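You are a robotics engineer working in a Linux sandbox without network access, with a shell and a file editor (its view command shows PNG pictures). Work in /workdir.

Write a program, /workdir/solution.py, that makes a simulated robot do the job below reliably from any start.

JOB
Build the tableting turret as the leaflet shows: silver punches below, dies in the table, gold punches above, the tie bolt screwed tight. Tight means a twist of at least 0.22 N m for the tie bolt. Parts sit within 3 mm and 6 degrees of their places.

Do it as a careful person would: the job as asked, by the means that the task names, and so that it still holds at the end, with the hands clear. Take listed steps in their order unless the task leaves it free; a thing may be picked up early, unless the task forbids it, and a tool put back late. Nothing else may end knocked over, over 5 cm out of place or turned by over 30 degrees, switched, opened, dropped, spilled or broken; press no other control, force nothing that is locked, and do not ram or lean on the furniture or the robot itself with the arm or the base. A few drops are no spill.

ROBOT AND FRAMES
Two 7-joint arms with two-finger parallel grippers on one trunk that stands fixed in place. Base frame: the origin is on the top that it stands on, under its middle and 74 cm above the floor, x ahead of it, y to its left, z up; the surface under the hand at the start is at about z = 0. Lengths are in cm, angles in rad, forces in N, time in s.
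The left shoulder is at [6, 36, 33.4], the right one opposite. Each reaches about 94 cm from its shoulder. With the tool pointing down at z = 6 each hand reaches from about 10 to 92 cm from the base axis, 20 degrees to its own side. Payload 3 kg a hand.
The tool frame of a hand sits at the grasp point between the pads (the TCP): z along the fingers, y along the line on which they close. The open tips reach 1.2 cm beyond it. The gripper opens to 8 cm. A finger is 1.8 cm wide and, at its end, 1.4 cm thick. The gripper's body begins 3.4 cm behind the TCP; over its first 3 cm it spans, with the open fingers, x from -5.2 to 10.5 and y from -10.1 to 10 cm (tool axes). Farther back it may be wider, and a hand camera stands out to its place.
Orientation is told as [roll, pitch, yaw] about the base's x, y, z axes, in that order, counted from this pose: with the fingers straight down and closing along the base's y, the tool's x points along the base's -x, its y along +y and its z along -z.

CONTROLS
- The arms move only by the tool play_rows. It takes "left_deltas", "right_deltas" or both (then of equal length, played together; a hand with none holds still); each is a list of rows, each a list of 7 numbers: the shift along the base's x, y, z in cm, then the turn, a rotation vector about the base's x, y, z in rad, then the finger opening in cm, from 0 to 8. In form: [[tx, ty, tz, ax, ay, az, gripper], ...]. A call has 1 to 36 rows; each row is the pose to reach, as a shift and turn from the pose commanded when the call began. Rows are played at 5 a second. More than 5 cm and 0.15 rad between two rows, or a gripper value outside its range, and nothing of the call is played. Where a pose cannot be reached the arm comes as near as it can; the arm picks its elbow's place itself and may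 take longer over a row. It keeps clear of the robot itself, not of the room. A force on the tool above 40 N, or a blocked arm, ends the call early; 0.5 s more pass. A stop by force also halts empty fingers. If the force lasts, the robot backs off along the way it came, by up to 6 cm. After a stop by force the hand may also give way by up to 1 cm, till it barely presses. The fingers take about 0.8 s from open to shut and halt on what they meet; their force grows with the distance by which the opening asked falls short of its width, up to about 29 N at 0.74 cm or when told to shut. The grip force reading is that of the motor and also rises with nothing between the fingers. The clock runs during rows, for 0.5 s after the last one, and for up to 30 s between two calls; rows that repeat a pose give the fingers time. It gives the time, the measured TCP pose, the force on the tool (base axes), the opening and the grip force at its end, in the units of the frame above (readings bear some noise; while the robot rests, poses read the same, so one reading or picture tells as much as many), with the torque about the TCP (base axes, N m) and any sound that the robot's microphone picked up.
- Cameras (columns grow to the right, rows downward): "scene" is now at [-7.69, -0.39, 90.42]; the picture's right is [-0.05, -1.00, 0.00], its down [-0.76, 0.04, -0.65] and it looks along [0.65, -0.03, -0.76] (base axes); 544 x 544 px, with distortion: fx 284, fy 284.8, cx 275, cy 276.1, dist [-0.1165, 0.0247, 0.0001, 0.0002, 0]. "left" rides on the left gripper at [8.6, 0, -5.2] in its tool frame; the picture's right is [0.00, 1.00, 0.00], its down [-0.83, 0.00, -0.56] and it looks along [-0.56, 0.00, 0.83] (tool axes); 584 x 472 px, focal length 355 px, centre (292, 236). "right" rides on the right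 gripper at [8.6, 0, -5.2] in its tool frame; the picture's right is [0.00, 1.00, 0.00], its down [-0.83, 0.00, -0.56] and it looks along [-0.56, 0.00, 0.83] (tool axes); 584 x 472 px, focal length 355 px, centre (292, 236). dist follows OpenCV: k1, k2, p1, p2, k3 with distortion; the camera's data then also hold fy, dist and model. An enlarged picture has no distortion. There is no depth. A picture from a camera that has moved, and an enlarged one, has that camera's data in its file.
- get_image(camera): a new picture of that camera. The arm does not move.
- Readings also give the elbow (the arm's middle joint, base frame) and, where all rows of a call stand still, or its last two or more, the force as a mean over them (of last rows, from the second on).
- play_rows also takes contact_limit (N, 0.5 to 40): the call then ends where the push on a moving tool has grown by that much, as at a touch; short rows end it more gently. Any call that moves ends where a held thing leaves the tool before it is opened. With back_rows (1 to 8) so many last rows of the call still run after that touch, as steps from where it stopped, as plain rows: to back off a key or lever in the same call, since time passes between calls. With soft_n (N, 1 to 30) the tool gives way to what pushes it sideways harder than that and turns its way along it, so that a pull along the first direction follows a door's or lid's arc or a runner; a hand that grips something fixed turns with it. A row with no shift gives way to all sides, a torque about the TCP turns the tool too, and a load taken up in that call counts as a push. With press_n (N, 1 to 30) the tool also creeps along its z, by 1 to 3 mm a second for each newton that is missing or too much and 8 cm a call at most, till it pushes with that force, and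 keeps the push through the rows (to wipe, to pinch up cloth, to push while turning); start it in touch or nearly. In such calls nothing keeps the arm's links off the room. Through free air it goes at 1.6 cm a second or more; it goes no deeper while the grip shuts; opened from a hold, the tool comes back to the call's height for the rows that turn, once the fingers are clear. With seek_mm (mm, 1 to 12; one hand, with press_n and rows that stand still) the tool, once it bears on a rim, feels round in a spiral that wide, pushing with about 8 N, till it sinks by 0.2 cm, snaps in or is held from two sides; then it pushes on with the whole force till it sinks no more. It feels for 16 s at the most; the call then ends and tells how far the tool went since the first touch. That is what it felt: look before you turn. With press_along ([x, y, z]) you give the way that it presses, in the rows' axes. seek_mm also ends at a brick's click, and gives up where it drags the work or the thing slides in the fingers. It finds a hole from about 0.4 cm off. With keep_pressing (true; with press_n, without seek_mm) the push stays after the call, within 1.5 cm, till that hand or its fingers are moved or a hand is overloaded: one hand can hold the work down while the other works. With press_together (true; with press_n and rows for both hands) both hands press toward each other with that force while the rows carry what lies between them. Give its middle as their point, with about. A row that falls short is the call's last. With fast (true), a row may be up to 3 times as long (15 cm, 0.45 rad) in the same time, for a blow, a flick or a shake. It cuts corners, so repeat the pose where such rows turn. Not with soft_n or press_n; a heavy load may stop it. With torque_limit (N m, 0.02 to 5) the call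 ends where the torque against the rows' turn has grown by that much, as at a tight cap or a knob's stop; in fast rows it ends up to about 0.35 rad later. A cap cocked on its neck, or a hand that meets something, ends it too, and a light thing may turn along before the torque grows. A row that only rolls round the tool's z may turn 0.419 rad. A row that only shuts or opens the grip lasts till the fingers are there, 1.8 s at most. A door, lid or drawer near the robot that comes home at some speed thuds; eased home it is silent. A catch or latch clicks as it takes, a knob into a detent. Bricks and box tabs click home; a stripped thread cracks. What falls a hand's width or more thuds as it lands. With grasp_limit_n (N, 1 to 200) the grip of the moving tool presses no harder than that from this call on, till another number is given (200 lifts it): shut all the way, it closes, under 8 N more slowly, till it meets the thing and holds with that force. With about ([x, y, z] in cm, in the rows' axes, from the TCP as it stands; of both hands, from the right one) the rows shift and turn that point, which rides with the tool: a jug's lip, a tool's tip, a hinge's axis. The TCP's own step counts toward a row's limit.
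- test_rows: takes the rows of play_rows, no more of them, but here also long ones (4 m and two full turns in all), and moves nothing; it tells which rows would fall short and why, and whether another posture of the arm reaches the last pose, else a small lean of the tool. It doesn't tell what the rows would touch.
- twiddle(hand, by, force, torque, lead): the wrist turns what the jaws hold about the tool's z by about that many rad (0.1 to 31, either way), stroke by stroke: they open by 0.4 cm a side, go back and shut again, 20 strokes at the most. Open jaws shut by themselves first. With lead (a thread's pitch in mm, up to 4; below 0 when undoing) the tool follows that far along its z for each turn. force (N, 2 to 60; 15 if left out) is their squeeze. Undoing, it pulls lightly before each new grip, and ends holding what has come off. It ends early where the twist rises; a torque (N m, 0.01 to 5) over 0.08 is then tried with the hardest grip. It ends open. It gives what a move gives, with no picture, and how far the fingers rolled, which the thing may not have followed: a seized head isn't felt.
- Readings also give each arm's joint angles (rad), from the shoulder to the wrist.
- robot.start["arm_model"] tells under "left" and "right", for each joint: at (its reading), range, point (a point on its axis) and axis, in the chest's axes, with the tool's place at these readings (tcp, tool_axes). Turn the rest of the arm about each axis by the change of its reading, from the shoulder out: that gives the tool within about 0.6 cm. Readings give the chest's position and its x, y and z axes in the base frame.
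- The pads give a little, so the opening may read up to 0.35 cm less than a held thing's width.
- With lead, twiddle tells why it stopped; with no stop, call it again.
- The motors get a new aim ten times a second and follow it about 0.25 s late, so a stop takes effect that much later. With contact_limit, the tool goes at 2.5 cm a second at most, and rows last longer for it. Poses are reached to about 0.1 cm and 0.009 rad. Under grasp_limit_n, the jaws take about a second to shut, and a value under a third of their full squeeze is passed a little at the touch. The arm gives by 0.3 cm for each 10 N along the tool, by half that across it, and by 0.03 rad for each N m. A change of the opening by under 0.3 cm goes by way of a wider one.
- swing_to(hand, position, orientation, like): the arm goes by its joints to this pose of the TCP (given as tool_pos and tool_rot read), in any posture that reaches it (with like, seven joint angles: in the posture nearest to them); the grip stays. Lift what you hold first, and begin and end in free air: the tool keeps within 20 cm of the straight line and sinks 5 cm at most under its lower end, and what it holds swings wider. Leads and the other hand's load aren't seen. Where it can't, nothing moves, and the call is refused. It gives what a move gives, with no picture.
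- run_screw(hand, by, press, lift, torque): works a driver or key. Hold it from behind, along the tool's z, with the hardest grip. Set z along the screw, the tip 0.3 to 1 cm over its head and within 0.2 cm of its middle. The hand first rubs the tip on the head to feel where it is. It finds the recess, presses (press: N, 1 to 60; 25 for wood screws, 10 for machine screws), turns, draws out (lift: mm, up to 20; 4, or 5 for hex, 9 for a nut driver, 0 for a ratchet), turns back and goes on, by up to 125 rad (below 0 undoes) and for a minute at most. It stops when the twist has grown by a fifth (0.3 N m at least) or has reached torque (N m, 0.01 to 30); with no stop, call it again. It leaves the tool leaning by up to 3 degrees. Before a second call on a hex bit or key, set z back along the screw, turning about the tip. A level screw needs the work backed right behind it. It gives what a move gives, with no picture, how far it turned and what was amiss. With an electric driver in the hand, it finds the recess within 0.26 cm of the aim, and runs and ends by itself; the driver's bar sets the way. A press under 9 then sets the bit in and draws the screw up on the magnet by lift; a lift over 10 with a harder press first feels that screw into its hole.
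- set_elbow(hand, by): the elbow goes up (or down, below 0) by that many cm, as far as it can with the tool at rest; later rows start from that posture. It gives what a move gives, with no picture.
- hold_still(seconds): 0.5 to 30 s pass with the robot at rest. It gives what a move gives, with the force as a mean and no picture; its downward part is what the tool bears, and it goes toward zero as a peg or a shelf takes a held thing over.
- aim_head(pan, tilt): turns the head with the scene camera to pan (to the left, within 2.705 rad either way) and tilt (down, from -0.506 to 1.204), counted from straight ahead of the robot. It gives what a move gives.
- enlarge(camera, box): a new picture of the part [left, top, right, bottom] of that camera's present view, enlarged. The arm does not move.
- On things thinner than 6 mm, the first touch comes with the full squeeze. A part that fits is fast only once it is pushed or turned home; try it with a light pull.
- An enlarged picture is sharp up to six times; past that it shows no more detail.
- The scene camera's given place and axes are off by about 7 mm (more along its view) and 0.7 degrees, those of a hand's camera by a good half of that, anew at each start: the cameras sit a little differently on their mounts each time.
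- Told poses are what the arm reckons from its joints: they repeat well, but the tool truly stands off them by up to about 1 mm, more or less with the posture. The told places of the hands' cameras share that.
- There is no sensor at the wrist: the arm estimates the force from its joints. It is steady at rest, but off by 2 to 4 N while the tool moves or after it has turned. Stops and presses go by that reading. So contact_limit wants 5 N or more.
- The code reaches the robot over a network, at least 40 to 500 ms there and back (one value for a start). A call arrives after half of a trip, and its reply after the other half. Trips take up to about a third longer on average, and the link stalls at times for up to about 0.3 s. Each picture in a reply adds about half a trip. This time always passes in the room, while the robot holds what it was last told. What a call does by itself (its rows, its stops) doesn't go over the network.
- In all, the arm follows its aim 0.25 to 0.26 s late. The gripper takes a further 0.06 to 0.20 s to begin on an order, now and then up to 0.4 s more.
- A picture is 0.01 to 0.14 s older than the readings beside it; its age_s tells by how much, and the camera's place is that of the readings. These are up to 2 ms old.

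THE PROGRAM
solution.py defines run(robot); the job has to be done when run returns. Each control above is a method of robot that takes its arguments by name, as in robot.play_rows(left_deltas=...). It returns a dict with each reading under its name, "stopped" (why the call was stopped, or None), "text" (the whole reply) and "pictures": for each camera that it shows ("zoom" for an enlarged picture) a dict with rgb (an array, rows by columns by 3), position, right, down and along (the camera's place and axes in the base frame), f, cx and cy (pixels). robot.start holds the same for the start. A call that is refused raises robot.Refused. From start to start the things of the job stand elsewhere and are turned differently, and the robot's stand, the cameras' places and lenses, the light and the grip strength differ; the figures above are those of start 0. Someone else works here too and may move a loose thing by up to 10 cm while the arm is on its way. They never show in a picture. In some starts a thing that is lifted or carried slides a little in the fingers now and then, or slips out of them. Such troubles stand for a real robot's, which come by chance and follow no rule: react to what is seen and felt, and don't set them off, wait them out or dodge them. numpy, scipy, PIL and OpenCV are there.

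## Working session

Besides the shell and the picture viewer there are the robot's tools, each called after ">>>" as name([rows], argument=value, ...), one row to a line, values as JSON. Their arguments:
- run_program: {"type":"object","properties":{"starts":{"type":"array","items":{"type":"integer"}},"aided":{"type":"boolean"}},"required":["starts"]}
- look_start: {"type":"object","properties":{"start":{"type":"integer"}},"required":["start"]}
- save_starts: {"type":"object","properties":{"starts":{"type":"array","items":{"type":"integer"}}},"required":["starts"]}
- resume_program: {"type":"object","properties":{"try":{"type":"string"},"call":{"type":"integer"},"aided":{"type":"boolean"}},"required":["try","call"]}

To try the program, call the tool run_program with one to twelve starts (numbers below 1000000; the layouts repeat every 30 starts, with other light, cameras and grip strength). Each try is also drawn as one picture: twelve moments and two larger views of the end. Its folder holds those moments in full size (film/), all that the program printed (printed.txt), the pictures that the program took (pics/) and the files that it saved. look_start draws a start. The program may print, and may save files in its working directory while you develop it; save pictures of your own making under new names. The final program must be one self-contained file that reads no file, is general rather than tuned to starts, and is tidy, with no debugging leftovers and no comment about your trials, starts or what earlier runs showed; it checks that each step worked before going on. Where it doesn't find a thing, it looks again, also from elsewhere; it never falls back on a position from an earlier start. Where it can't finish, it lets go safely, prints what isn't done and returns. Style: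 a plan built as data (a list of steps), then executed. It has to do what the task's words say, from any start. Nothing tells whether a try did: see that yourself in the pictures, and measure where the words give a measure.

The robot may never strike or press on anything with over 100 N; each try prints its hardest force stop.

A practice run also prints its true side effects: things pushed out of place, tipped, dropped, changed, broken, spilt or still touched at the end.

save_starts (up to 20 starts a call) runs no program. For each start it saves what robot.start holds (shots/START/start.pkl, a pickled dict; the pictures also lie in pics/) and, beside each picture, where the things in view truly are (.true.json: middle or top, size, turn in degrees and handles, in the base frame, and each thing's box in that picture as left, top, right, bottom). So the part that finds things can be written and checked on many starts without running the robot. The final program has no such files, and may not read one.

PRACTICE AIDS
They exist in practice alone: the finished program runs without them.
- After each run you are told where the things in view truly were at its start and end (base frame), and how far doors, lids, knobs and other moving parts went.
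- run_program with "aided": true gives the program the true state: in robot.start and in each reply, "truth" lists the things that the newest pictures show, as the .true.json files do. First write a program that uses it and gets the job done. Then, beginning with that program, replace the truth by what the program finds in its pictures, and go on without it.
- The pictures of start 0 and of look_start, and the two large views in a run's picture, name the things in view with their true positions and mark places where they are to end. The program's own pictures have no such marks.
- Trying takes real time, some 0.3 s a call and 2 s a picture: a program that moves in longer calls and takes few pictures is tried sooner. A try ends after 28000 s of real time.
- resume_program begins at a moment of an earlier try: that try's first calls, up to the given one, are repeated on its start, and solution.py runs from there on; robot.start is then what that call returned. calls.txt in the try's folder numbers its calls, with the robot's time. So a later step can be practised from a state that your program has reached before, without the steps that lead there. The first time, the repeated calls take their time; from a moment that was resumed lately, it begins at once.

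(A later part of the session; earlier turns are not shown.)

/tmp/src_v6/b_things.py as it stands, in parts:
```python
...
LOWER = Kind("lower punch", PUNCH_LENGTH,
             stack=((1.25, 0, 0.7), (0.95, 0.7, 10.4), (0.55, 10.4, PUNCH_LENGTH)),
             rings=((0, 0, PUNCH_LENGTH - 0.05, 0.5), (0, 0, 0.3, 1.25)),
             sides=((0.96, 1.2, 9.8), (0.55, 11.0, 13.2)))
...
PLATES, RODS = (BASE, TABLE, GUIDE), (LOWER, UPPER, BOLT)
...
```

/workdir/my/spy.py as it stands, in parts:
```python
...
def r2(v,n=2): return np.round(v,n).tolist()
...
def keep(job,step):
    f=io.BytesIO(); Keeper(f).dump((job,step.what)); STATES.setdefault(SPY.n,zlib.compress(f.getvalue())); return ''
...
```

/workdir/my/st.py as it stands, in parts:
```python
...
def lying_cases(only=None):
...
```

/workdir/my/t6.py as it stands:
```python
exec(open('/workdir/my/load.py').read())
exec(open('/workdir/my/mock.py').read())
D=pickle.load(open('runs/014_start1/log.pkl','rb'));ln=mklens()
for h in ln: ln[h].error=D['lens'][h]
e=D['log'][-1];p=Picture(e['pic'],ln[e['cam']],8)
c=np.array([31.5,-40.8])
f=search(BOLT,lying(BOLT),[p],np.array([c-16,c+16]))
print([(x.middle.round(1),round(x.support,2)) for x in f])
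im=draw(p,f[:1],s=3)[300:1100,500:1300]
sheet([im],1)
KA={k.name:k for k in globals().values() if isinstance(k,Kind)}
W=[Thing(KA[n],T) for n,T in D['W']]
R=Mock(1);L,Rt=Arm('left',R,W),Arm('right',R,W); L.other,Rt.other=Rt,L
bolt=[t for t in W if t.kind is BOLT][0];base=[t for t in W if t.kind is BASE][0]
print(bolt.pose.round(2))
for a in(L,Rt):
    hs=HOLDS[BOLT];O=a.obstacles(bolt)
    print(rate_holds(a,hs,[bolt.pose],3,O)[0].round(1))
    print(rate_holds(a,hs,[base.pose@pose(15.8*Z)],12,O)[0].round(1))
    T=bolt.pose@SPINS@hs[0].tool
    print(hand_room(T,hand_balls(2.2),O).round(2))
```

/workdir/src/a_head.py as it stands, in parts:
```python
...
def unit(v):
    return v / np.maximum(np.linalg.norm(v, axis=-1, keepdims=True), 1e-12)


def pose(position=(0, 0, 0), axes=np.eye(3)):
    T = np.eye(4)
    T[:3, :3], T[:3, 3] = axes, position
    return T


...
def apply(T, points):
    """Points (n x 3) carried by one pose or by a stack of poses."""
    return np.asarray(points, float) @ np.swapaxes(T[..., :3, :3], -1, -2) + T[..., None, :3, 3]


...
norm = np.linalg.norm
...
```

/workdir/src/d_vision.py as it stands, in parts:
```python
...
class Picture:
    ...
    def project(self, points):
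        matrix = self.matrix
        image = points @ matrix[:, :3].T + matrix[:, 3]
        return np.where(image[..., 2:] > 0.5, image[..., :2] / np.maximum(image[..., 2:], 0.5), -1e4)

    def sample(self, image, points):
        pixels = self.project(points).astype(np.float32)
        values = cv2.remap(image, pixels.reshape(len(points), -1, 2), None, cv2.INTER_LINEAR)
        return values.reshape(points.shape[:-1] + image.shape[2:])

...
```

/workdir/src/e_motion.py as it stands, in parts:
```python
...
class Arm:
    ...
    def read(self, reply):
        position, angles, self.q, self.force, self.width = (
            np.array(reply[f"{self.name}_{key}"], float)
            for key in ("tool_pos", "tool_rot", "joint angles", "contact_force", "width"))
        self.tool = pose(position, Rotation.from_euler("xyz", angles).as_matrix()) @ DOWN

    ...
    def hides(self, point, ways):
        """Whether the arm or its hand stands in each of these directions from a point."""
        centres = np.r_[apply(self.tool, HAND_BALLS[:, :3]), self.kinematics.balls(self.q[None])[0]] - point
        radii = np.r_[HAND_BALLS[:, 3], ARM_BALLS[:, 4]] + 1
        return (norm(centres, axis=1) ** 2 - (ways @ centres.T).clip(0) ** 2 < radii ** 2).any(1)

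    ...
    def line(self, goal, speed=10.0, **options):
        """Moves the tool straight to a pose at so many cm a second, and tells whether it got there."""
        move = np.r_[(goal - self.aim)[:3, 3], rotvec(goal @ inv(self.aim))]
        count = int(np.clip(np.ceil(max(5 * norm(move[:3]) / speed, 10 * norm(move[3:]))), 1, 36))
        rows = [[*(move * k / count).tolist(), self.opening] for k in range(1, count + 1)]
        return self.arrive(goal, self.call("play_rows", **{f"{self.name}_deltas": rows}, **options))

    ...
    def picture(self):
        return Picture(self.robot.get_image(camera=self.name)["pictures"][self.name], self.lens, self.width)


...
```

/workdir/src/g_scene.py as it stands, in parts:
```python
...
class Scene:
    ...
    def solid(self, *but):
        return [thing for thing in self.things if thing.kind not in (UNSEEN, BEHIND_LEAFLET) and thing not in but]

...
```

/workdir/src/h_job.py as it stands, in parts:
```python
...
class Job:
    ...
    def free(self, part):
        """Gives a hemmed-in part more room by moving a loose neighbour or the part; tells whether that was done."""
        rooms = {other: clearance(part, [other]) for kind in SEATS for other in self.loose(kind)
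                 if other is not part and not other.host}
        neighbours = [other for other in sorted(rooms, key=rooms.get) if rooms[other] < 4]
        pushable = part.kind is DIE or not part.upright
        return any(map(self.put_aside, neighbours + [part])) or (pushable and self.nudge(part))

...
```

View /workdir/my/m.png

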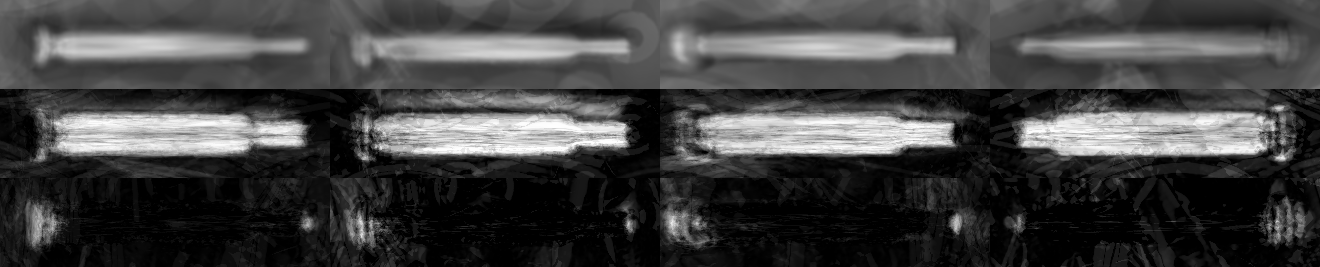

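```bash
cd /workdir; export OMP_NUM_THREADS=1 OPENBLAS_NUM_THREADS=1; cat > /tmp/streak.py <<'E'
def streak_marks(kind):
    marks = []
    for radius, bottom, top in kind.stack:
        across = np.linspace(-0.8, 0.8, 5) * radius
        if top - bottom > 2 * radius:
            for z in np.arange(bottom + 0.4, top - 0.2, 0.5):
                marks += [(z, off, 1) for off in across] + [(z, side * (radius + 0.3), -FL) for side in (-1, 1)]
        else:
            marks += [(z, off, -HD) for off in across for z in np.linspace(bottom - 0.2, top + 0.2, 5)]
    return np.array(marks) - kind.height / 2 * X
FL,HD=1.25,1.2
STREAKS={k:streak_marks(k) for k in RODS}
JITTER=np.random.default_rng(0).normal(size=(300,6))*(np.arange(300)>0)[:,None]
def grain(picture, others):
    if not hasattr(picture,'_g'):
        gx,gy=picture.gx,picture.gy
        g=np.stack([(gy**2-gx**2).sum(-1),(-2*gx*gy).sum(-1)],-1)/((gx**2+gy**2).sum(-1)+ES**2)[...,None]
        picture._g=cv2.GaussianBlur(g*picture.free[...,None],(0,0),1.0)
    g=picture._g.copy()
    for o in others:
        if o.kind in RODS:
            e=picture.project(apply(o.pose,[Z,(o.kind.height-1)*Z])).astype(int)
            if e.min()>-5000 and e.max()<5000: cv2.line(g,*map(tuple,e.tolist()),(0,0),int(1.9*picture.f/norm(o.middle-picture.eye)))
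    return g
ES=7
def marks_at(kind,mid,ax,eye):
    h,o,w=STREAKS[kind].T
    return mid[:,None]+h[:,None]*ax[:,None]+o[:,None]*unit(np.cross(ax,eye-mid))[:,None]
def lik(kind,mid,ax,p,g,w):
    run=unit(p.project(mid+ax)-p.project(mid))@[1,1j]
    return ((p.sample(g,marks_at(kind,mid,ax,p.eye))@[1,1j])@w*np.conj(run**2)).real
def vis(kind,mid,ax,p,others):
    pts=marks_at(kind,mid[None],ax[None],p.eye)[0]; keep=p.sample(p.free,pts)>0
    for o in others: keep&=~o.hides(pts+unit(p.eye-pts),p.eye,.05)
    return STREAKS[kind][:,2]*keep
def refine(kind,mid,ax,P,G,others,reach,level=False):
    for wd in np.geomspace(reach,.06,7):
        J=JITTER*wd*([1,1,0,1,1,0] if level else 1)
        M=mid+J[:,:3]+(J[:,:3]@ax)[:,None]*ax; A=unit(ax+J[:,3:]/6); W=[vis(kind,mid,ax,p,others) for p in P]
        s=sum(lik(kind,M,A,p,g,w) for p,g,w in zip(P,G,W)); mid,ax=M[s.argmax()],A[s.argmax()]
    return s.max()/max(sum(w.clip(0).sum() for w in W),.5*len(P)*STREAKS[kind][:,2].clip(0).sum()),mid,ax
E
cat > /tmp/t4.py <<'E'
exec(open('/workdir/my/st.py').read()); exec(open('/tmp/streak.py').read())
for i,j,t,P,over in lying_cases():
    o=j.scene.solid(t); out=[]
    for Q in (P[:2],P[2:3],over[:1]):
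        if not Q: continue
        G=[grain(p,o) for p in Q]; ax=t.pose[:3,2]; lv=len(Q)==1
        s,m,a=refine(t.kind,t.middle,ax,Q,G,o,.4,lv); r=refine(t.kind,t.middle,-ax,Q,G,o,.4,lv)[0]
        d=m-t.middle; out.append(f'{s:.2f}/{r:.2f} along {d@ax:+.1f} lat {d@unit(np.cross(ax,Z)):+.1f} z {d[2]:+.1f} ang {np.degrees(np.arccos(min(a@ax,1))):.0f}')
    print(i,t.kind.name[0],' | '.join(out))
E
time python /tmp/t4.py
```

```text
0 l 0.63/0.54 along -0.0 lat +0.1 z +0.1 ang 2 | 0.58/0.59 along -0.8 lat +0.2 z -0.0 ang 4 | 0.62/0.53 along -0.4 lat +0.1 z -0.0 ang 2
1 u 0.54/0.53 along -0.2 lat -0.0 z +0.3 ang 0 | 0.45/0.47 along -0.4 lat +0.1 z +0.0 ang 0 | 0.61/0.48 along +0.7 lat -0.0 z -0.0 ang 2
2 l 0.62/0.51 along -0.2 lat -0.0 z +0.2 ang 5 | 0.59/0.51 along -0.5 lat +0.0 z +0.0 ang 1 | 0.65/0.50 along +0.0 lat +0.1 z -0.0 ang 0
3 l 0.65/0.56 along -0.3 lat -0.1 z +0.1 ang 1 | 0.60/0.53 along +0.2 lat +0.0 z -0.0 ang 1 | 0.72/0.63 along +0.1 lat -0.1 z -0.0 ang 1
4 l 0.48/0.45 along +0.0 lat -0.0 z +0.1 ang 2 | 0.52/0.47 along +0.2 lat -0.1 z +0.1 ang 1 | 0.51/0.45 along -0.2 lat +0.0 z -0.1 ang 5
5 l 0.66/0.52 along +0.0 lat -0.1 z +0.4 ang 4 | 0.71/0.57 along -0.1 lat -0.2 z +0.0 ang 1 | 0.74/0.57 along -0.1 lat -0.1 z +0.0 ang 0
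6 u 0.65/0.65 along -0.0 lat +0.0 z +0.4 ang 1 | 0.68/0.63 along +0.2 lat +0.1 z +0.0 ang 1 | 0.63/0.54 along +0.5 lat -0.1 z +0.0 ang 2
7 l 0.59/0.55 along +0.1 lat -0.0 z +0.0 ang 8 | 0.65/0.54 along +0.2 lat -0.1 z -0.0 ang 2 | 0.63/0.53 along +0.2 lat +0.1 z -0.0 ang 0
8 u 0.67/0.64 along +0.1 lat -0.2 z +0.1 ang 2 | 0.64/0.64 along +0.0 lat -0.1 z +0.0 ang 1 | 0.67/0.56 along +0.2 lat -0.2 z +0.0 ang 1
9 l 0.70/0.62 along -0.1 lat -0.1 z +0.3 ang 1 | 0.68/0.61 along +0.2 lat -0.1 z -0.0 ang 1 | 0.78/0.63 along +0.0 lat -0.1 z -0.0 ang 1
10 l 0.72/0.63 along -0.2 lat +0.2 z +0.3 ang 2 | 0.68/0.60 along -0.2 lat +0.3 z +0.0 ang 0 | 0.77/0.64 along -0.0 lat +0.0 z +0.0 ang 2
11 l 0.67/0.59 along -0.1 lat -0.4 z +0.1 ang 2 | 0.64/0.62 along -0.3 lat -0.2 z +0.0 ang 1 | 0.67/0.62 along +0.5 lat -0.3 z -0.0 ang 1
12 l 0.62/0.58 along -0.3 lat +0.1 z +0.4 ang 10 | 0.79/0.67 along -0.1 lat -0.0 z +0.0 ang 1 | 0.75/0.60 along +0.0 lat -0.0 z -0.0 ang 0
13 u 0.54/0.47 along +1.2 lat +0.0 z +0.1 ang 7 | 0.53/0.44 along +0.2 lat +0.1 z -0.0 ang 2 | 0.48/0.46 along +0.7 lat +0.1 z -0.1 ang 0
14 l 0.65/0.63 along -0.1 lat -0.1 z +1.0 ang 1 | 0.72/0.55 along +0.1 lat -0.1 z +0.0 ang 1 | 0.67/0.62 along -0.9 lat -0.1 z +0.0 ang 1
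15 l 0.68/0.59 along -0.1 lat +0.1 z +0.3 ang 1 | 0.65/0.59 along +0.4 lat +0.1 z -0.0 ang 1 | 0.65/0.65 along -0.3 lat +0.1 z +0.0 ang 0
16 l 0.64/0.54 along -0.0 lat -0.1 z +0.1 ang 2 | 0.56/0.57 along +0.2 lat +0.0 z -0.0 ang 1 | 0.72/0.58 along +0.1 lat -0.1 z -0.0 ang 1
17 u 0.67/0.60 along -0.1 lat +0.1 z +0.5 ang 1 | 0.73/0.61 along +0.1 lat +0.1 z +0.0 ang 0 | 0.64/0.55 along +0.3 lat +0.1 z +0.0 ang 0
18 l 0.70/0.61 along +0.0 lat -0.0 z +0.0 ang 1 | 0.68/0.51 along +0.1 lat +0.0 z -0.0 ang 1 | 0.62/0.53 along +0.1 lat +0.1 z -0.0 ang 3
19 l 0.63/0.55 along -0.2 lat -0.0 z +0.9 ang 4 | 0.59/0.46 along -0.4 lat +0.2 z +0.0 ang 0 | 0.16/0.17 along +0.0 lat -0.9 z -0.0 ang 11
20 l 0.48/0.40 along -0.3 lat -0.7 z +0.1 ang 13 | 0.52/0.41 along -0.2 lat -0.7 z +0.0 ang 11 | 0.76/0.62 along +0.1 lat +0.1 z +0.0 ang 11
21 l 0.67/0.58 along +0.1 lat -0.1 z +0.1 ang 0 | 0.72/0.62 along +0.2 lat -0.2 z -0.0 ang 0
22 u 0.68/0.54 along +0.0 lat +0.2 z +0.1 ang 1 | 0.62/0.58 along +0.3 lat -0.0 z +0.0 ang 0 | 0.66/0.63 along +0.4 lat +0.0 z +0.0 ang 0
23 l 0.63/0.59 along +0.3 lat -0.1 z +0.1 ang 2 | 0.63/0.59 along +0.5 lat -0.1 z -0.0 ang 3 | 0.61/0.59 along +0.5 lat -0.1 z -0.0 ang 2
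24 u 0.68/0.57 along +0.2 lat -0.3 z +0.1 ang 1 | 0.52/0.49 along +1.8 lat -0.7 z +0.0 ang 0 | 0.62/0.62 along +0.7 lat -0.3 z +0.0 ang 1
25 l 0.80/0.63 along -0.7 lat -0.0 z +0.2 ang 3 | 0.76/0.60 along -0.9 lat -0.2 z +0.0 ang 1 | 0.66/0.53 along +0.1 lat -0.0 z -0.0 ang 0
26 l 0.60/0.55 along -0.1 lat -0.1 z +0.5 ang 0 | 0.54/0.59 along +0.2 lat +0.0 z +0.0 ang 2 | 0.65/0.59 along -0.2 lat -0.2 z -0.0 ang 1
27 l 0.63/0.53 along +0.2 lat -0.2 z +0.2 ang 0
28 l 0.64/0.58 along +0.1 lat -0.1 z +0.5 ang 3
29 l 0.61/0.56 along +0.1 lat -0.1 z +0.5 ang 4
30 l 0.62/0.56 along +0.2 lat +0.1 z +0.2 ang 1
31 l 0.71/0.63 along -0.1 lat -0.0 z +0.2 ang 3
32 l 0.70/0.64 along -0.4 lat -0.0 z +0.3 ang 2
33 l 0.69/0.60 along -0.6 lat +0.1 z +0.4 ang 1
34 l 0.72/0.62 along +0.2 lat -0.2 z -0.2 ang 2
35 l 0.64/0.60 along +0.1 lat +0.2 z +0.1 ang 4
real	0m17.580s
user	0m17.077s
sys	0m0.484s
```

```bash
cd /workdir; export OMP_NUM_THREADS=1 OPENBLAS_NUM_THREADS=1; cat > /tmp/t5.py <<'E'
exec(open('/workdir/my/st.py').read()); exec(open('/tmp/streak.py').read())
U,V=np.arange(-8,8.01,.05),np.arange(-2.2,2.21,.05); acc={}; DATA=[]
for i,j,t,P,over in lying_cases():
    o=j.scene.solid(t)
    if i in(2,15,16,20,22,24): continue
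    for p in P:
        ax=t.pose[:3,2]*(1 if t.kind is LOWER else -1); e=unit(p.eye-t.middle); sd=unit(np.cross(ax,e)); sd*=np.sign(sd[2])
        pts=t.middle+U[None,:,None]*ax+V[:,None,None]*sd; run=unit(p.project(t.middle+ax)-p.project(t.middle))@[1,1j]
        g=((p.sample(grain(p,[]),pts)@[1,1j])*np.conj(run**2)).real; b=p.sample(p.rgb,pts).max(-1)
        acc.setdefault(t.kind.name,[]).append((g,b/np.median(b[40:49,60:220])))
for k,v in acc.items():
    v=np.array(v); m=v.mean(0); print(k,len(v))
    zs=np.r_[np.arange(-7.6,-2.9,.4),np.arange(2.8,7.7,.4)]; ix=np.round((zs+8)/.05).astype(int)
    print('z   ',' '.join(f'{z+6.67:4.1f}' for z in zs))
    for c in (0,1):
      for l in (0,.3,.6,.75,.9,1.1,1.3,1.6):
        r=(m[c,44+round(l/.05)]+m[c,44-round(l/.05)])/2; print(f'{l:4.2f}',' '.join(f'{100*x:4.0f}' for x in r[ix]))
      print()
E
python /tmp/t5.py
```

```text
lower punch 65
z    -0.9 -0.5 -0.1  0.3  0.7  1.1  1.5  1.9  2.3  2.7  3.1  3.5  9.5  9.9 10.3 10.7 11.1 11.5 11.9 12.3 12.7 13.1 13.5 13.9 14.3
0.00  -18  -15  -17  -18   -5   11   37   46   53   55   58   61   64   60   60   60   60   65   66   66   65   42   -6  -17  -10
0.30  -15  -14  -12   -6   11   20   47   58   58   63   65   66   66   67   65   63   63   71   74   75   74   61    9   -7   -6
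0.60   -7   -7   -9   -5   17   34   55   63   67   71   73   76   78   76   67   52   37   40   39   39   40   34    9   -4   -2
0.75   -8   -1   -5   -7   11   27   45   55   61   66   66   68   73   70   60   34   14   16   14   16   16   10    3   -2    1
0.90   -7   -1   -1   -6    1   12   28   41   46   52   53   52   55   52   43   23   13   15   12   14   13    7    3    1    1
1.10   -4   -2    3    5    7    8   13   18   19   21   23   23   20   17   14   14   12   14    9    9   10    6   -1   -1   -3
1.30   -2   -1    8   18   17   11    9   10    9   11   13   14   12   11    9    9    6    8    5    5    4    2   -3   -2   -2
1.60    1    3    5    7    7    9    9   12   10    8    9   10    8    7    5    4    0   -1    0   -0    1    1   -1   -2   -1

0.00   63   71   69   72   90   85   93   92   92   92   94   97   98   99   99   97   95   94   94   97   98   95   67   54   53
0.30   61   69   64   70   81   80   82   86   87   89   92   95   93   92   88   82   74   70   71   74   74   74   58   51   52
0.60   57   63   62   61   58   50   53   61   61   62   64   65   68   66   60   50   43   42   44   43   44   45   45   47   52
0.75   55   60   59   57   47   37   40   47   47   47   47   48   51   50   46   41   39   40   42   42   42   44   45   48   52
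0.90   55   57   56   51   40   33   36   40   40   39   39   39   42   41   39   39   39   41   42   42   41   43   46   48   52
1.10   53   55   50   43   36   35   38   40   40   39   38   37   39   38   40   42   41   43   44   44   43   44   47   48   51
1.30   53   53   50   41   40   40   41   43   41   40   40   40   41   40   42   45   46   46   47   46   46   46   47   48   51
1.60   54   52   50   49   48   45   43   45   44   44   44   43   46   45   46   48   49   50   49   50   49   47   48   49   49

upper punch 15
z    -0.9 -0.5 -0.1  0.3  0.7  1.1  1.5  1.9  2.3  2.7  3.1  3.5  9.5  9.9 10.3 10.7 11.1 11.5 11.9 12.3 12.7 13.1 13.5 13.9 14.3
0.00  -13  -15   -7   13   -2   22   44   53   57   55   56   55   53   60   70   73   74   70   64   76   68   62   -5  -14    3
0.30   -9  -17  -15   14   21   29   50   57   62   59   58   63   67   68   67   64   69   65   62   65   65   62    6   -2    6
0.60   -4  -10  -14   12   15   40   54   60   60   63   66   68   69   68   71   70   67   60   45   51   51   46   11    4    2
0.75   -4   -6   -7   12    8   37   51   64   64   68   70   70   67   67   66   65   62   52   27   21   22   16    3    2    3
0.90   -0   -3   -1   16    4   19   36   63   64   65   65   64   59   64   58   53   52   33   14   16   12    8    0    3    1
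1.10    2    1    4   32    9    9   15   24   25   23   26   26   17   29   25   20   23   14   12    7    8    4   -0   -1    0
1.30    2    2   10   47   20   12   13   12   11    9   10   10    7   12   16   16   20    6    7    8    8    3    1   -1    2
1.60    7    3    3    6    4    9   13   13   12   11   11    9    4   10   11    5    8    5    4    5    5    6    2    2    4

0.00   42   59   68   81   82   91   95   93   92   94   96   98  113  117  119  120  118  116  111  103  105  105   71   41   39
0.30   42   53   63   81   72   84   88   89   90   93   94   95   96   95   92   91   88   82   72   70   74   76   57   38   38
0.60   39   46   56   70   51   47   56   60   62   63   66   66   72   70   69   69   68   61   44   37   39   41   40   39   40
0.75   37   42   53   59   41   32   42   46   47   47   48   49   55   54   53   52   50   45   35   35   38   39   39   39   40
0.90   37   37   45   48   33   27   32   36   36   35   35   35   43   41   41   39   40   39   34   37   38   39   40   41   42
1.10   40   35   36   38   28   26   26   28   28   27   27   27   31   30   31   34   37   37   36   37   38   40   42   42   42
1.30   41   38   34   36   31   29   29   28   28   28   28   27   36   32   32   35   39   37   40   40   42   43   43   42   44
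1.60   41   39   38   36   33   33   33   33   32   30   30   30   45   37   37   39   39   41   43   43   44   42   43   43   47
```

```bash
cd /workdir; export OMP_NUM_THREADS=1 OPENBLAS_NUM_THREADS=1; sed -e 's/b=p.sample(p.rgb,pts).max(-1)/e2=(p.gx**2+p.gy**2).sum(-1); b=p.sample(cv2.GaussianBlur(e2\/(e2+ES**2),(0,0),1),pts)/; s/append((g,b\/np.median(b\[40:49,60:220\])))/append((b,b-g))/; s/for k,v in acc.items():/for k,v in list(acc.items())[:1]:/; s/(0,.3,.6,.75,.9,1.1,1.3,1.6)/(0,.4,.75,1.0,1.3)/' /tmp/t5.py > /tmp/t6.py; python /tmp/t6.py
```

```text
lower punch 65
z    -0.9 -0.5 -0.1  0.3  0.7  1.1  1.5  1.9  2.3  2.7  3.1  3.5  9.5  9.9 10.3 10.7 11.1 11.5 11.9 12.3 12.7 13.1 13.5 13.9 14.3
0.00   42   55   56   70   78   83   81   73   71   73   74   74   73   69   70   71   75   79   79   78   79   80   73   46   20
0.40   39   55   60   73   81   85   81   77   77   77   78   78   79   79   79   81   83   83   82   83   84   83   67   36   18
0.75   35   52   59   74   73   71   72   75   75   76   75   77   79   79   77   65   42   36   37   35   35   36   30   23   17
1.00   30   44   56   65   62   43   44   48   50   50   48   50   47   47   45   33   33   30   30   30   28   28   24   20   15
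1.30   27   32   44   54   48   32   28   25   26   27   25   25   22   23   24   24   26   22   22   22   24   20   18   15   15

0.00   61   70   73   88   83   73   44   27   18   18   15   13    9    9   10   12   14   14   13   12   14   38   79   63   30
0.40   51   66   71   73   64   60   28   15   15   11    9    9    7    7   11   18   23   13   11   11   12   20   53   41   23
0.75   43   53   64   81   62   43   27   19   14   10    9    9    5    8   17   31   28   20   22   19   19   26   27   24   17
1.00   35   46   55   68   61   37   24   19   17   14   10   14   10   13   17   15   19   14   19   17   16   21   23   20   17
1.30   29   32   36   36   30   20   19   15   17   15   12   10   10   12   15   16   20   13   17   18   20   18   21   17   17
```

```bash
cd /workdir; export OMP_NUM_THREADS=1 OPENBLAS_NUM_THREADS=1; python - <<'E'
s=open('/tmp/streak.py').read()
a=s.index('def streak_marks'); b=s.index('STREAKS=')
s=s[:a]+'''def streak_marks(kind):
    across=np.linspace(-0.85, 0.85, 5)
    head,bottom,top=max(kind.stack); at=(bottom+top)/2
    marks=[(at+dz,off,-HD,HD) for off in head*across for dz in (-.45,-.15,.15,.45)]
    for radius, bottom, top in kind.stack:
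        for z in np.linspace(bottom + 0.3, top - 0.3, int(2*(top-bottom))):
            if abs(z-at)>1:
                w=1+EN*(abs(z-kind.height/2)>3.8)
                marks += [(z, off, w,0) for off in radius*across] + [(z, side * (radius + 0.3), -FL*w,0) for side in (-1, 1)]
    tip=kind.height+.25 if at<5 else -.25
    marks+=[(tip,off,-TP,TP) for off in (-.25,0,.25)]
    return np.array(marks) - [kind.height / 2,0,0,0]
FL,HD,TP,EN=eval(os.environ.get('PAR','1.5,2,2,0'))
'''+s[b:]
s=s.replace("(-2*gx*gy).sum(-1)],-1)","(-2*gx*gy).sum(-1),(gx**2+gy**2).sum(-1)],-1)").replace("h,o,w=STREAKS[kind].T","h,o=STREAKS[kind].T[:2]")
s=s.replace("    return ((p.sample(g,marks_at(kind,mid,ax,p.eye))@[1,1j])@w*np.conj(run**2)).real","    v=p.sample(g,marks_at(kind,mid,ax,p.eye)); return ((v[...,0]@w[:,0]+1j*(v[...,1]@w[:,0]))*np.conj(run**2)).real+v[...,2]@w[:,1]")
s=s.replace("STREAKS[kind][:,2]*keep","STREAKS[kind][:,2:]*keep[:,None]").replace("STREAKS[kind][:,2].clip","STREAKS[kind][:,2:].clip")
open('/tmp/streak.py','w').write(s)
E
cat > /tmp/t4.py <<'E'
exec(open('/workdir/my/st.py').read()); exec(open('/tmp/streak.py').read())
PARS=[(1.5,2,2,0),(2.5,2,2,0),(1.5,3,3,0),(1.5,3,0,0),(1.5,3,3,1),(2,4,4,2),(1,4,4,2)]; R={p:[] for p in PARS}; R1={p:[] for p in PARS}
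for i,j,t,P,over in lying_cases():
    if i==20: continue
    o=[x for x in j.scene.solid(t) if norm(x.middle-t.middle)<25]
    for Q,RR in ((P[:2],R),(P[2:3],R1)):
      if not Q: continue
      G=[grain(p,o) for p in Q]; ax=t.pose[:3,2]; lv=len(Q)==1
      for par in PARS:
        FL,HD,TP,EN=par; STREAKS={k:streak_marks(k) for k in RODS}
        s,m,a=refine(t.kind,t.middle,ax,Q,G,o,.4,lv); r=max(refine(t.kind,t.middle+k*ax,-ax,Q,G,o,.4,lv)[0] for k in(-1,0,1))
        d=m-t.middle; RR[par].append((s,s-r,d@ax,d@unit(np.cross(ax,Z)),d[2],np.degrees(np.arccos(min(a@ax,1)))))
for RR in (R,R1):
  for par in PARS:
    v=np.array(RR[par]); print(par,'score',r2(np.percentile(v[:,0],[0,10,50])),'margin',r2(np.sort(v[:,1])[[0,1,2,3,len(v)//2]]),'mean',r2(v[:,2:].mean(0)),'max',r2(np.abs(v[:,2:]).max(0),1))
  print()
E
time python /tmp/t4.py
```

```text
(1.5, 2, 2, 0) score [0.54, 0.61, 0.67] margin [0.04, 0.04, 0.07, 0.07, 0.15] mean [-0.07, -0.02, 0.25, 1.55] max [0.6, 0.3, 0.7, 6.0]
(2.5, 2, 2, 0) score [0.53, 0.58, 0.63] margin [0.04, 0.07, 0.08, 0.09, 0.17] mean [-0.05, -0.02, 0.27, 1.68] max [0.6, 0.3, 0.8, 6.1]
(1.5, 3, 3, 0) score [0.53, 0.64, 0.69] margin [-0.01, 0.04, 0.07, 0.07, 0.18] mean [-0.06, -0.01, 0.27, 1.87] max [0.6, 0.3, 0.6, 5.6]
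(1.5, 3, 0, 0) score [0.49, 0.62, 0.67] margin [0.05, 0.07, 0.07, 0.08, 0.21] mean [-0.06, -0.02, 0.21, 2.52] max [0.9, 0.3, 0.7, 11.0]
(1.5, 3, 3, 1) score [0.53, 0.61, 0.66] margin [0.05, 0.06, 0.07, 0.08, 0.18] mean [-0.05, -0.02, 0.28, 1.62] max [0.6, 0.3, 0.7, 5.6]
(2, 4, 4, 2) score [0.51, 0.59, 0.64] margin [0.06, 0.08, 0.08, 0.08, 0.19] mean [-0.05, -0.01, 0.27, 1.68] max [0.6, 0.3, 0.8, 5.6]
(1, 4, 4, 2) score [0.53, 0.62, 0.68] margin [0.02, 0.06, 0.07, 0.08, 0.17] mean [-0.05, -0.01, 0.25, 1.8] max [0.6, 0.2, 0.7, 5.6]

(1.5, 2, 2, 0) score [0.46, 0.55, 0.64] margin [0.01, 0.07, 0.07, 0.08, 0.12] mean [-0.07, -0.0, -0.0, 1.06] max [0.9, 0.2, 0.1, 3.2]
(2.5, 2, 2, 0) score [0.43, 0.54, 0.62] margin [-0.0, 0.05, 0.07, 0.11, 0.14] mean [-0.07, -0.01, -0.0, 1.11] max [0.9, 0.2, 0.1, 3.2]
(1.5, 3, 3, 0) score [0.46, 0.57, 0.64] margin [0.02, 0.06, 0.08, 0.08, 0.13] mean [-0.1, -0.01, -0.0, 1.24] max [0.9, 0.2, 0.1, 3.3]
(1.5, 3, 0, 0) score [0.46, 0.55, 0.62] margin [0.03, 0.04, 0.07, 0.09, 0.16] mean [-0.08, -0.04, -0.0, 1.17] max [1.4, 0.7, 0.1, 3.2]
(1.5, 3, 3, 1) score [0.47, 0.53, 0.63] margin [0.01, 0.04, 0.05, 0.06, 0.16] mean [-0.05, -0.03, -0.0, 1.11] max [0.8, 0.3, 0.1, 2.9]
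(2, 4, 4, 2) score [0.47, 0.51, 0.61] margin [0.01, 0.03, 0.03, 0.08, 0.17] mean [-0.06, -0.03, -0.0, 1.04] max [0.8, 0.3, 0.1, 2.5]
(1, 4, 4, 2) score [0.49, 0.53, 0.63] margin [0.01, 0.01, 0.05, 0.05, 0.15] mean [-0.06, -0.03, -0.0, 1.05] max [0.8, 0.3, 0.1, 2.5]

real	1m48.369s
user	1m47.660s
sys	0m0.600s
```

```bash
cd /workdir; ls; ls my; wc -l src/*.py; cat my/final.sh my/build.sh; ls /tmp/*.py
```

```text
log.pkl
my
pics
runs
shots
solution.py
src
start0
bolts.py
build.sh
calls.py
collect.py
dbg.sh
dev.py
e1.py
e2.py
e3.py
e4.py
e5.py
e6.py
e7.py
ed.py
ev.sh
fault.py
final.sh
geo.pkl
geo.py
held.py
k.py
load.py
lying.pkl
lytest.py
mc.py
mc2.py
mcshow.py
mkres.py
mock.py
mont.py
mover.py
mshow.py
near.py
raw.py
reex.py
refused.py
reh.sh
rehearse.py
replay.py
res.py
resume.py
seeks.py
sheet0.png
sheet12.png
sheet18.png
sheet24.png
sheet6.png
show.py
slides.py
solution_036.txt
spy.py
st.py
survey.py
survey.txt
swingfault.py
t1.py
t10.py
t11.py
t12.py
t13.py
t14.py
t15.py
t16.py
t17.py
t18.py
t19.py
t2.py
t20.py
t21.py
t22.py
t23.py
t24.py
t3.py
t4.py
t5.py
t6.py
t7.py
t8.py
t9.py
top.py
weak.py
xlib.py
   100 src/a_head.py
   227 src/b_things.py
   110 src/c_kin.py
   387 src/d_vision.py
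   265 src/e_motion.py
   140 src/f_grasp.py
   412 src/g_scene.py
   512 src/h_job.py
  2153 total
#!/bin/bash
cd /workdir; cat src/*.py | grep -vE '^\s*DEBUG(_STEP)?\(' | python -c "
import sys,re
s=re.sub(r'\n{4,}','\n\n\n',sys.stdin.read()).rstrip()+'\n'
open('solution.py','w').write(s)"
python -c "import ast;ast.parse(open('/workdir/solution.py').read())"; grep -nE "DEBUG|SPY|r2\(|traceback|keep\(" solution.py; python -m pyflakes solution.py 2>/dev/null; awk 'length>120{print FILENAME": "FNR": "length}' solution.py; wc solution.py
#!/bin/bash
cd /workdir; cat src/*.py "$@" > solution.py; python -c "import ast;ast.parse(open('solution.py').read())"
/tmp/a.py
/tmp/e.py
/tmp/p1.py
/tmp/p2.py
/tmp/p3.py
/tmp/p4.py
/tmp/p5.py
/tmp/p6.py
/tmp/p7.py
/tmp/res.py
/tmp/solution_036.py
/tmp/streak.py
/tmp/sw.py
/tmp/t.py
/tmp/t1.py
/tmp/t2.py
/tmp/t3.py
/tmp/t4.py
/tmp/t5.py
/tmp/t6.py
```

```bash
cd /workdir; my/final.sh; diff solution.py /tmp/solution_036.py && echo same; cat /tmp/streak.py; cat /tmp/t4.py
```

```text
  2133  13763 109936 solution.py
same
def streak_marks(kind):
    across=np.linspace(-0.85, 0.85, 5)
    head,bottom,top=max(kind.stack); at=(bottom+top)/2
    marks=[(at+dz,off,-HD,HD) for off in head*across for dz in (-.45,-.15,.15,.45)]
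    for radius, bottom, top in kind.stack:
        for z in np.linspace(bottom + 0.3, top - 0.3, int(2*(top-bottom))):
            if abs(z-at)>1:
                w=1+EN*(abs(z-kind.height/2)>3.8)
                marks += [(z, off, w,0) for off in radius*across] + [(z, side * (radius + 0.3), -FL*w,0) for side in (-1, 1)]
    tip=kind.height+.25 if at<5 else -.25
    marks+=[(tip,off,-TP,TP) for off in (-.25,0,.25)]
    return np.array(marks) - [kind.height / 2,0,0,0]
FL,HD,TP,EN=eval(os.environ.get('PAR','1.5,2,2,0'))
STREAKS={k:streak_marks(k) for k in RODS}
JITTER=np.random.default_rng(0).normal(size=(300,6))*(np.arange(300)>0)[:,None]
def grain(picture, others):
    if not hasattr(picture,'_g'):
        gx,gy=picture.gx,picture.gy
        g=np.stack([(gy**2-gx**2).sum(-1),(-2*gx*gy).sum(-1),(gx**2+gy**2).sum(-1)],-1)/((gx**2+gy**2).sum(-1)+ES**2)[...,None]
        picture._g=cv2.GaussianBlur(g*picture.free[...,None],(0,0),1.0)
    g=picture._g.copy()
    for o in others:
        if o.kind in RODS:
            e=picture.project(apply(o.pose,[Z,(o.kind.height-1)*Z])).astype(int)
            if e.min()>-5000 and e.max()<5000: cv2.line(g,*map(tuple,e.tolist()),(0,0),int(1.9*picture.f/norm(o.middle-picture.eye)))
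    return g
ES=7
def marks_at(kind,mid,ax,eye):
    h,o=STREAKS[kind].T[:2]
    return mid[:,None]+h[:,None]*ax[:,None]+o[:,None]*unit(np.cross(ax,eye-mid))[:,None]
def lik(kind,mid,ax,p,g,w):
    run=unit(p.project(mid+ax)-p.project(mid))@[1,1j]
    v=p.sample(g,marks_at(kind,mid,ax,p.eye)); return ((v[...,0]@w[:,0]+1j*(v[...,1]@w[:,0]))*np.conj(run**2)).real+v[...,2]@w[:,1]
def vis(kind,mid,ax,p,others):
    pts=marks_at(kind,mid[None],ax[None],p.eye)[0]; keep=p.sample(p.free,pts)>0
    for o in others: keep&=~o.hides(pts+unit(p.eye-pts),p.eye,.05)
    return STREAKS[kind][:,2:]*keep[:,None]
def refine(kind,mid,ax,P,G,others,reach,level=False):
    for wd in np.geomspace(reach,.06,7):
        J=JITTER*wd*([1,1,0,1,1,0] if level else 1)
        M=mid+J[:,:3]+(J[:,:3]@ax)[:,None]*ax; A=unit(ax+J[:,3:]/6); W=[vis(kind,mid,ax,p,others) for p in P]
        s=sum(lik(kind,M,A,p,g,w) for p,g,w in zip(P,G,W)); mid,ax=M[s.argmax()],A[s.argmax()]
    return s.max()/max(sum(w.clip(0).sum() for w in W),.5*len(P)*STREAKS[kind][:,2:].clip(0).sum()),mid,ax
exec(open('/workdir/my/st.py').read()); exec(open('/tmp/streak.py').read())
PARS=[(1.5,2,2,0),(2.5,2,2,0),(1.5,3,3,0),(1.5,3,0,0),(1.5,3,3,1),(2,4,4,2),(1,4,4,2)]; R={p:[] for p in PARS}; R1={p:[] for p in PARS}
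for i,j,t,P,over in lying_cases():
    if i==20: continue
    o=[x for x in j.scene.solid(t) if norm(x.middle-t.middle)<25]
    for Q,RR in ((P[:2],R),(P[2:3],R1)):
      if not Q: continue
      G=[grain(p,o) for p in Q]; ax=t.pose[:3,2]; lv=len(Q)==1
      for par in PARS:
        FL,HD,TP,EN=par; STREAKS={k:streak_marks(k) for k in RODS}
        s,m,a=refine(t.kind,t.middle,ax,Q,G,o,.4,lv); r=max(refine(t.kind,t.middle+k*ax,-ax,Q,G,o,.4,lv)[0] for k in(-1,0,1))
        d=m-t.middle; RR[par].append((s,s-r,d@ax,d@unit(np.cross(ax,Z)),d[2],np.degrees(np.arccos(min(a@ax,1)))))
for RR in (R,R1):
  for par in PARS:
    v=np.array(RR[par]); print(par,'score',r2(np.percentile(v[:,0],[0,10,50])),'margin',r2(np.sort(v[:,1])[[0,1,2,3,len(v)//2]]),'mean',r2(v[:,2:].mean(0)),'max',r2(np.abs(v[:,2:]).max(0),1))
  print()
```

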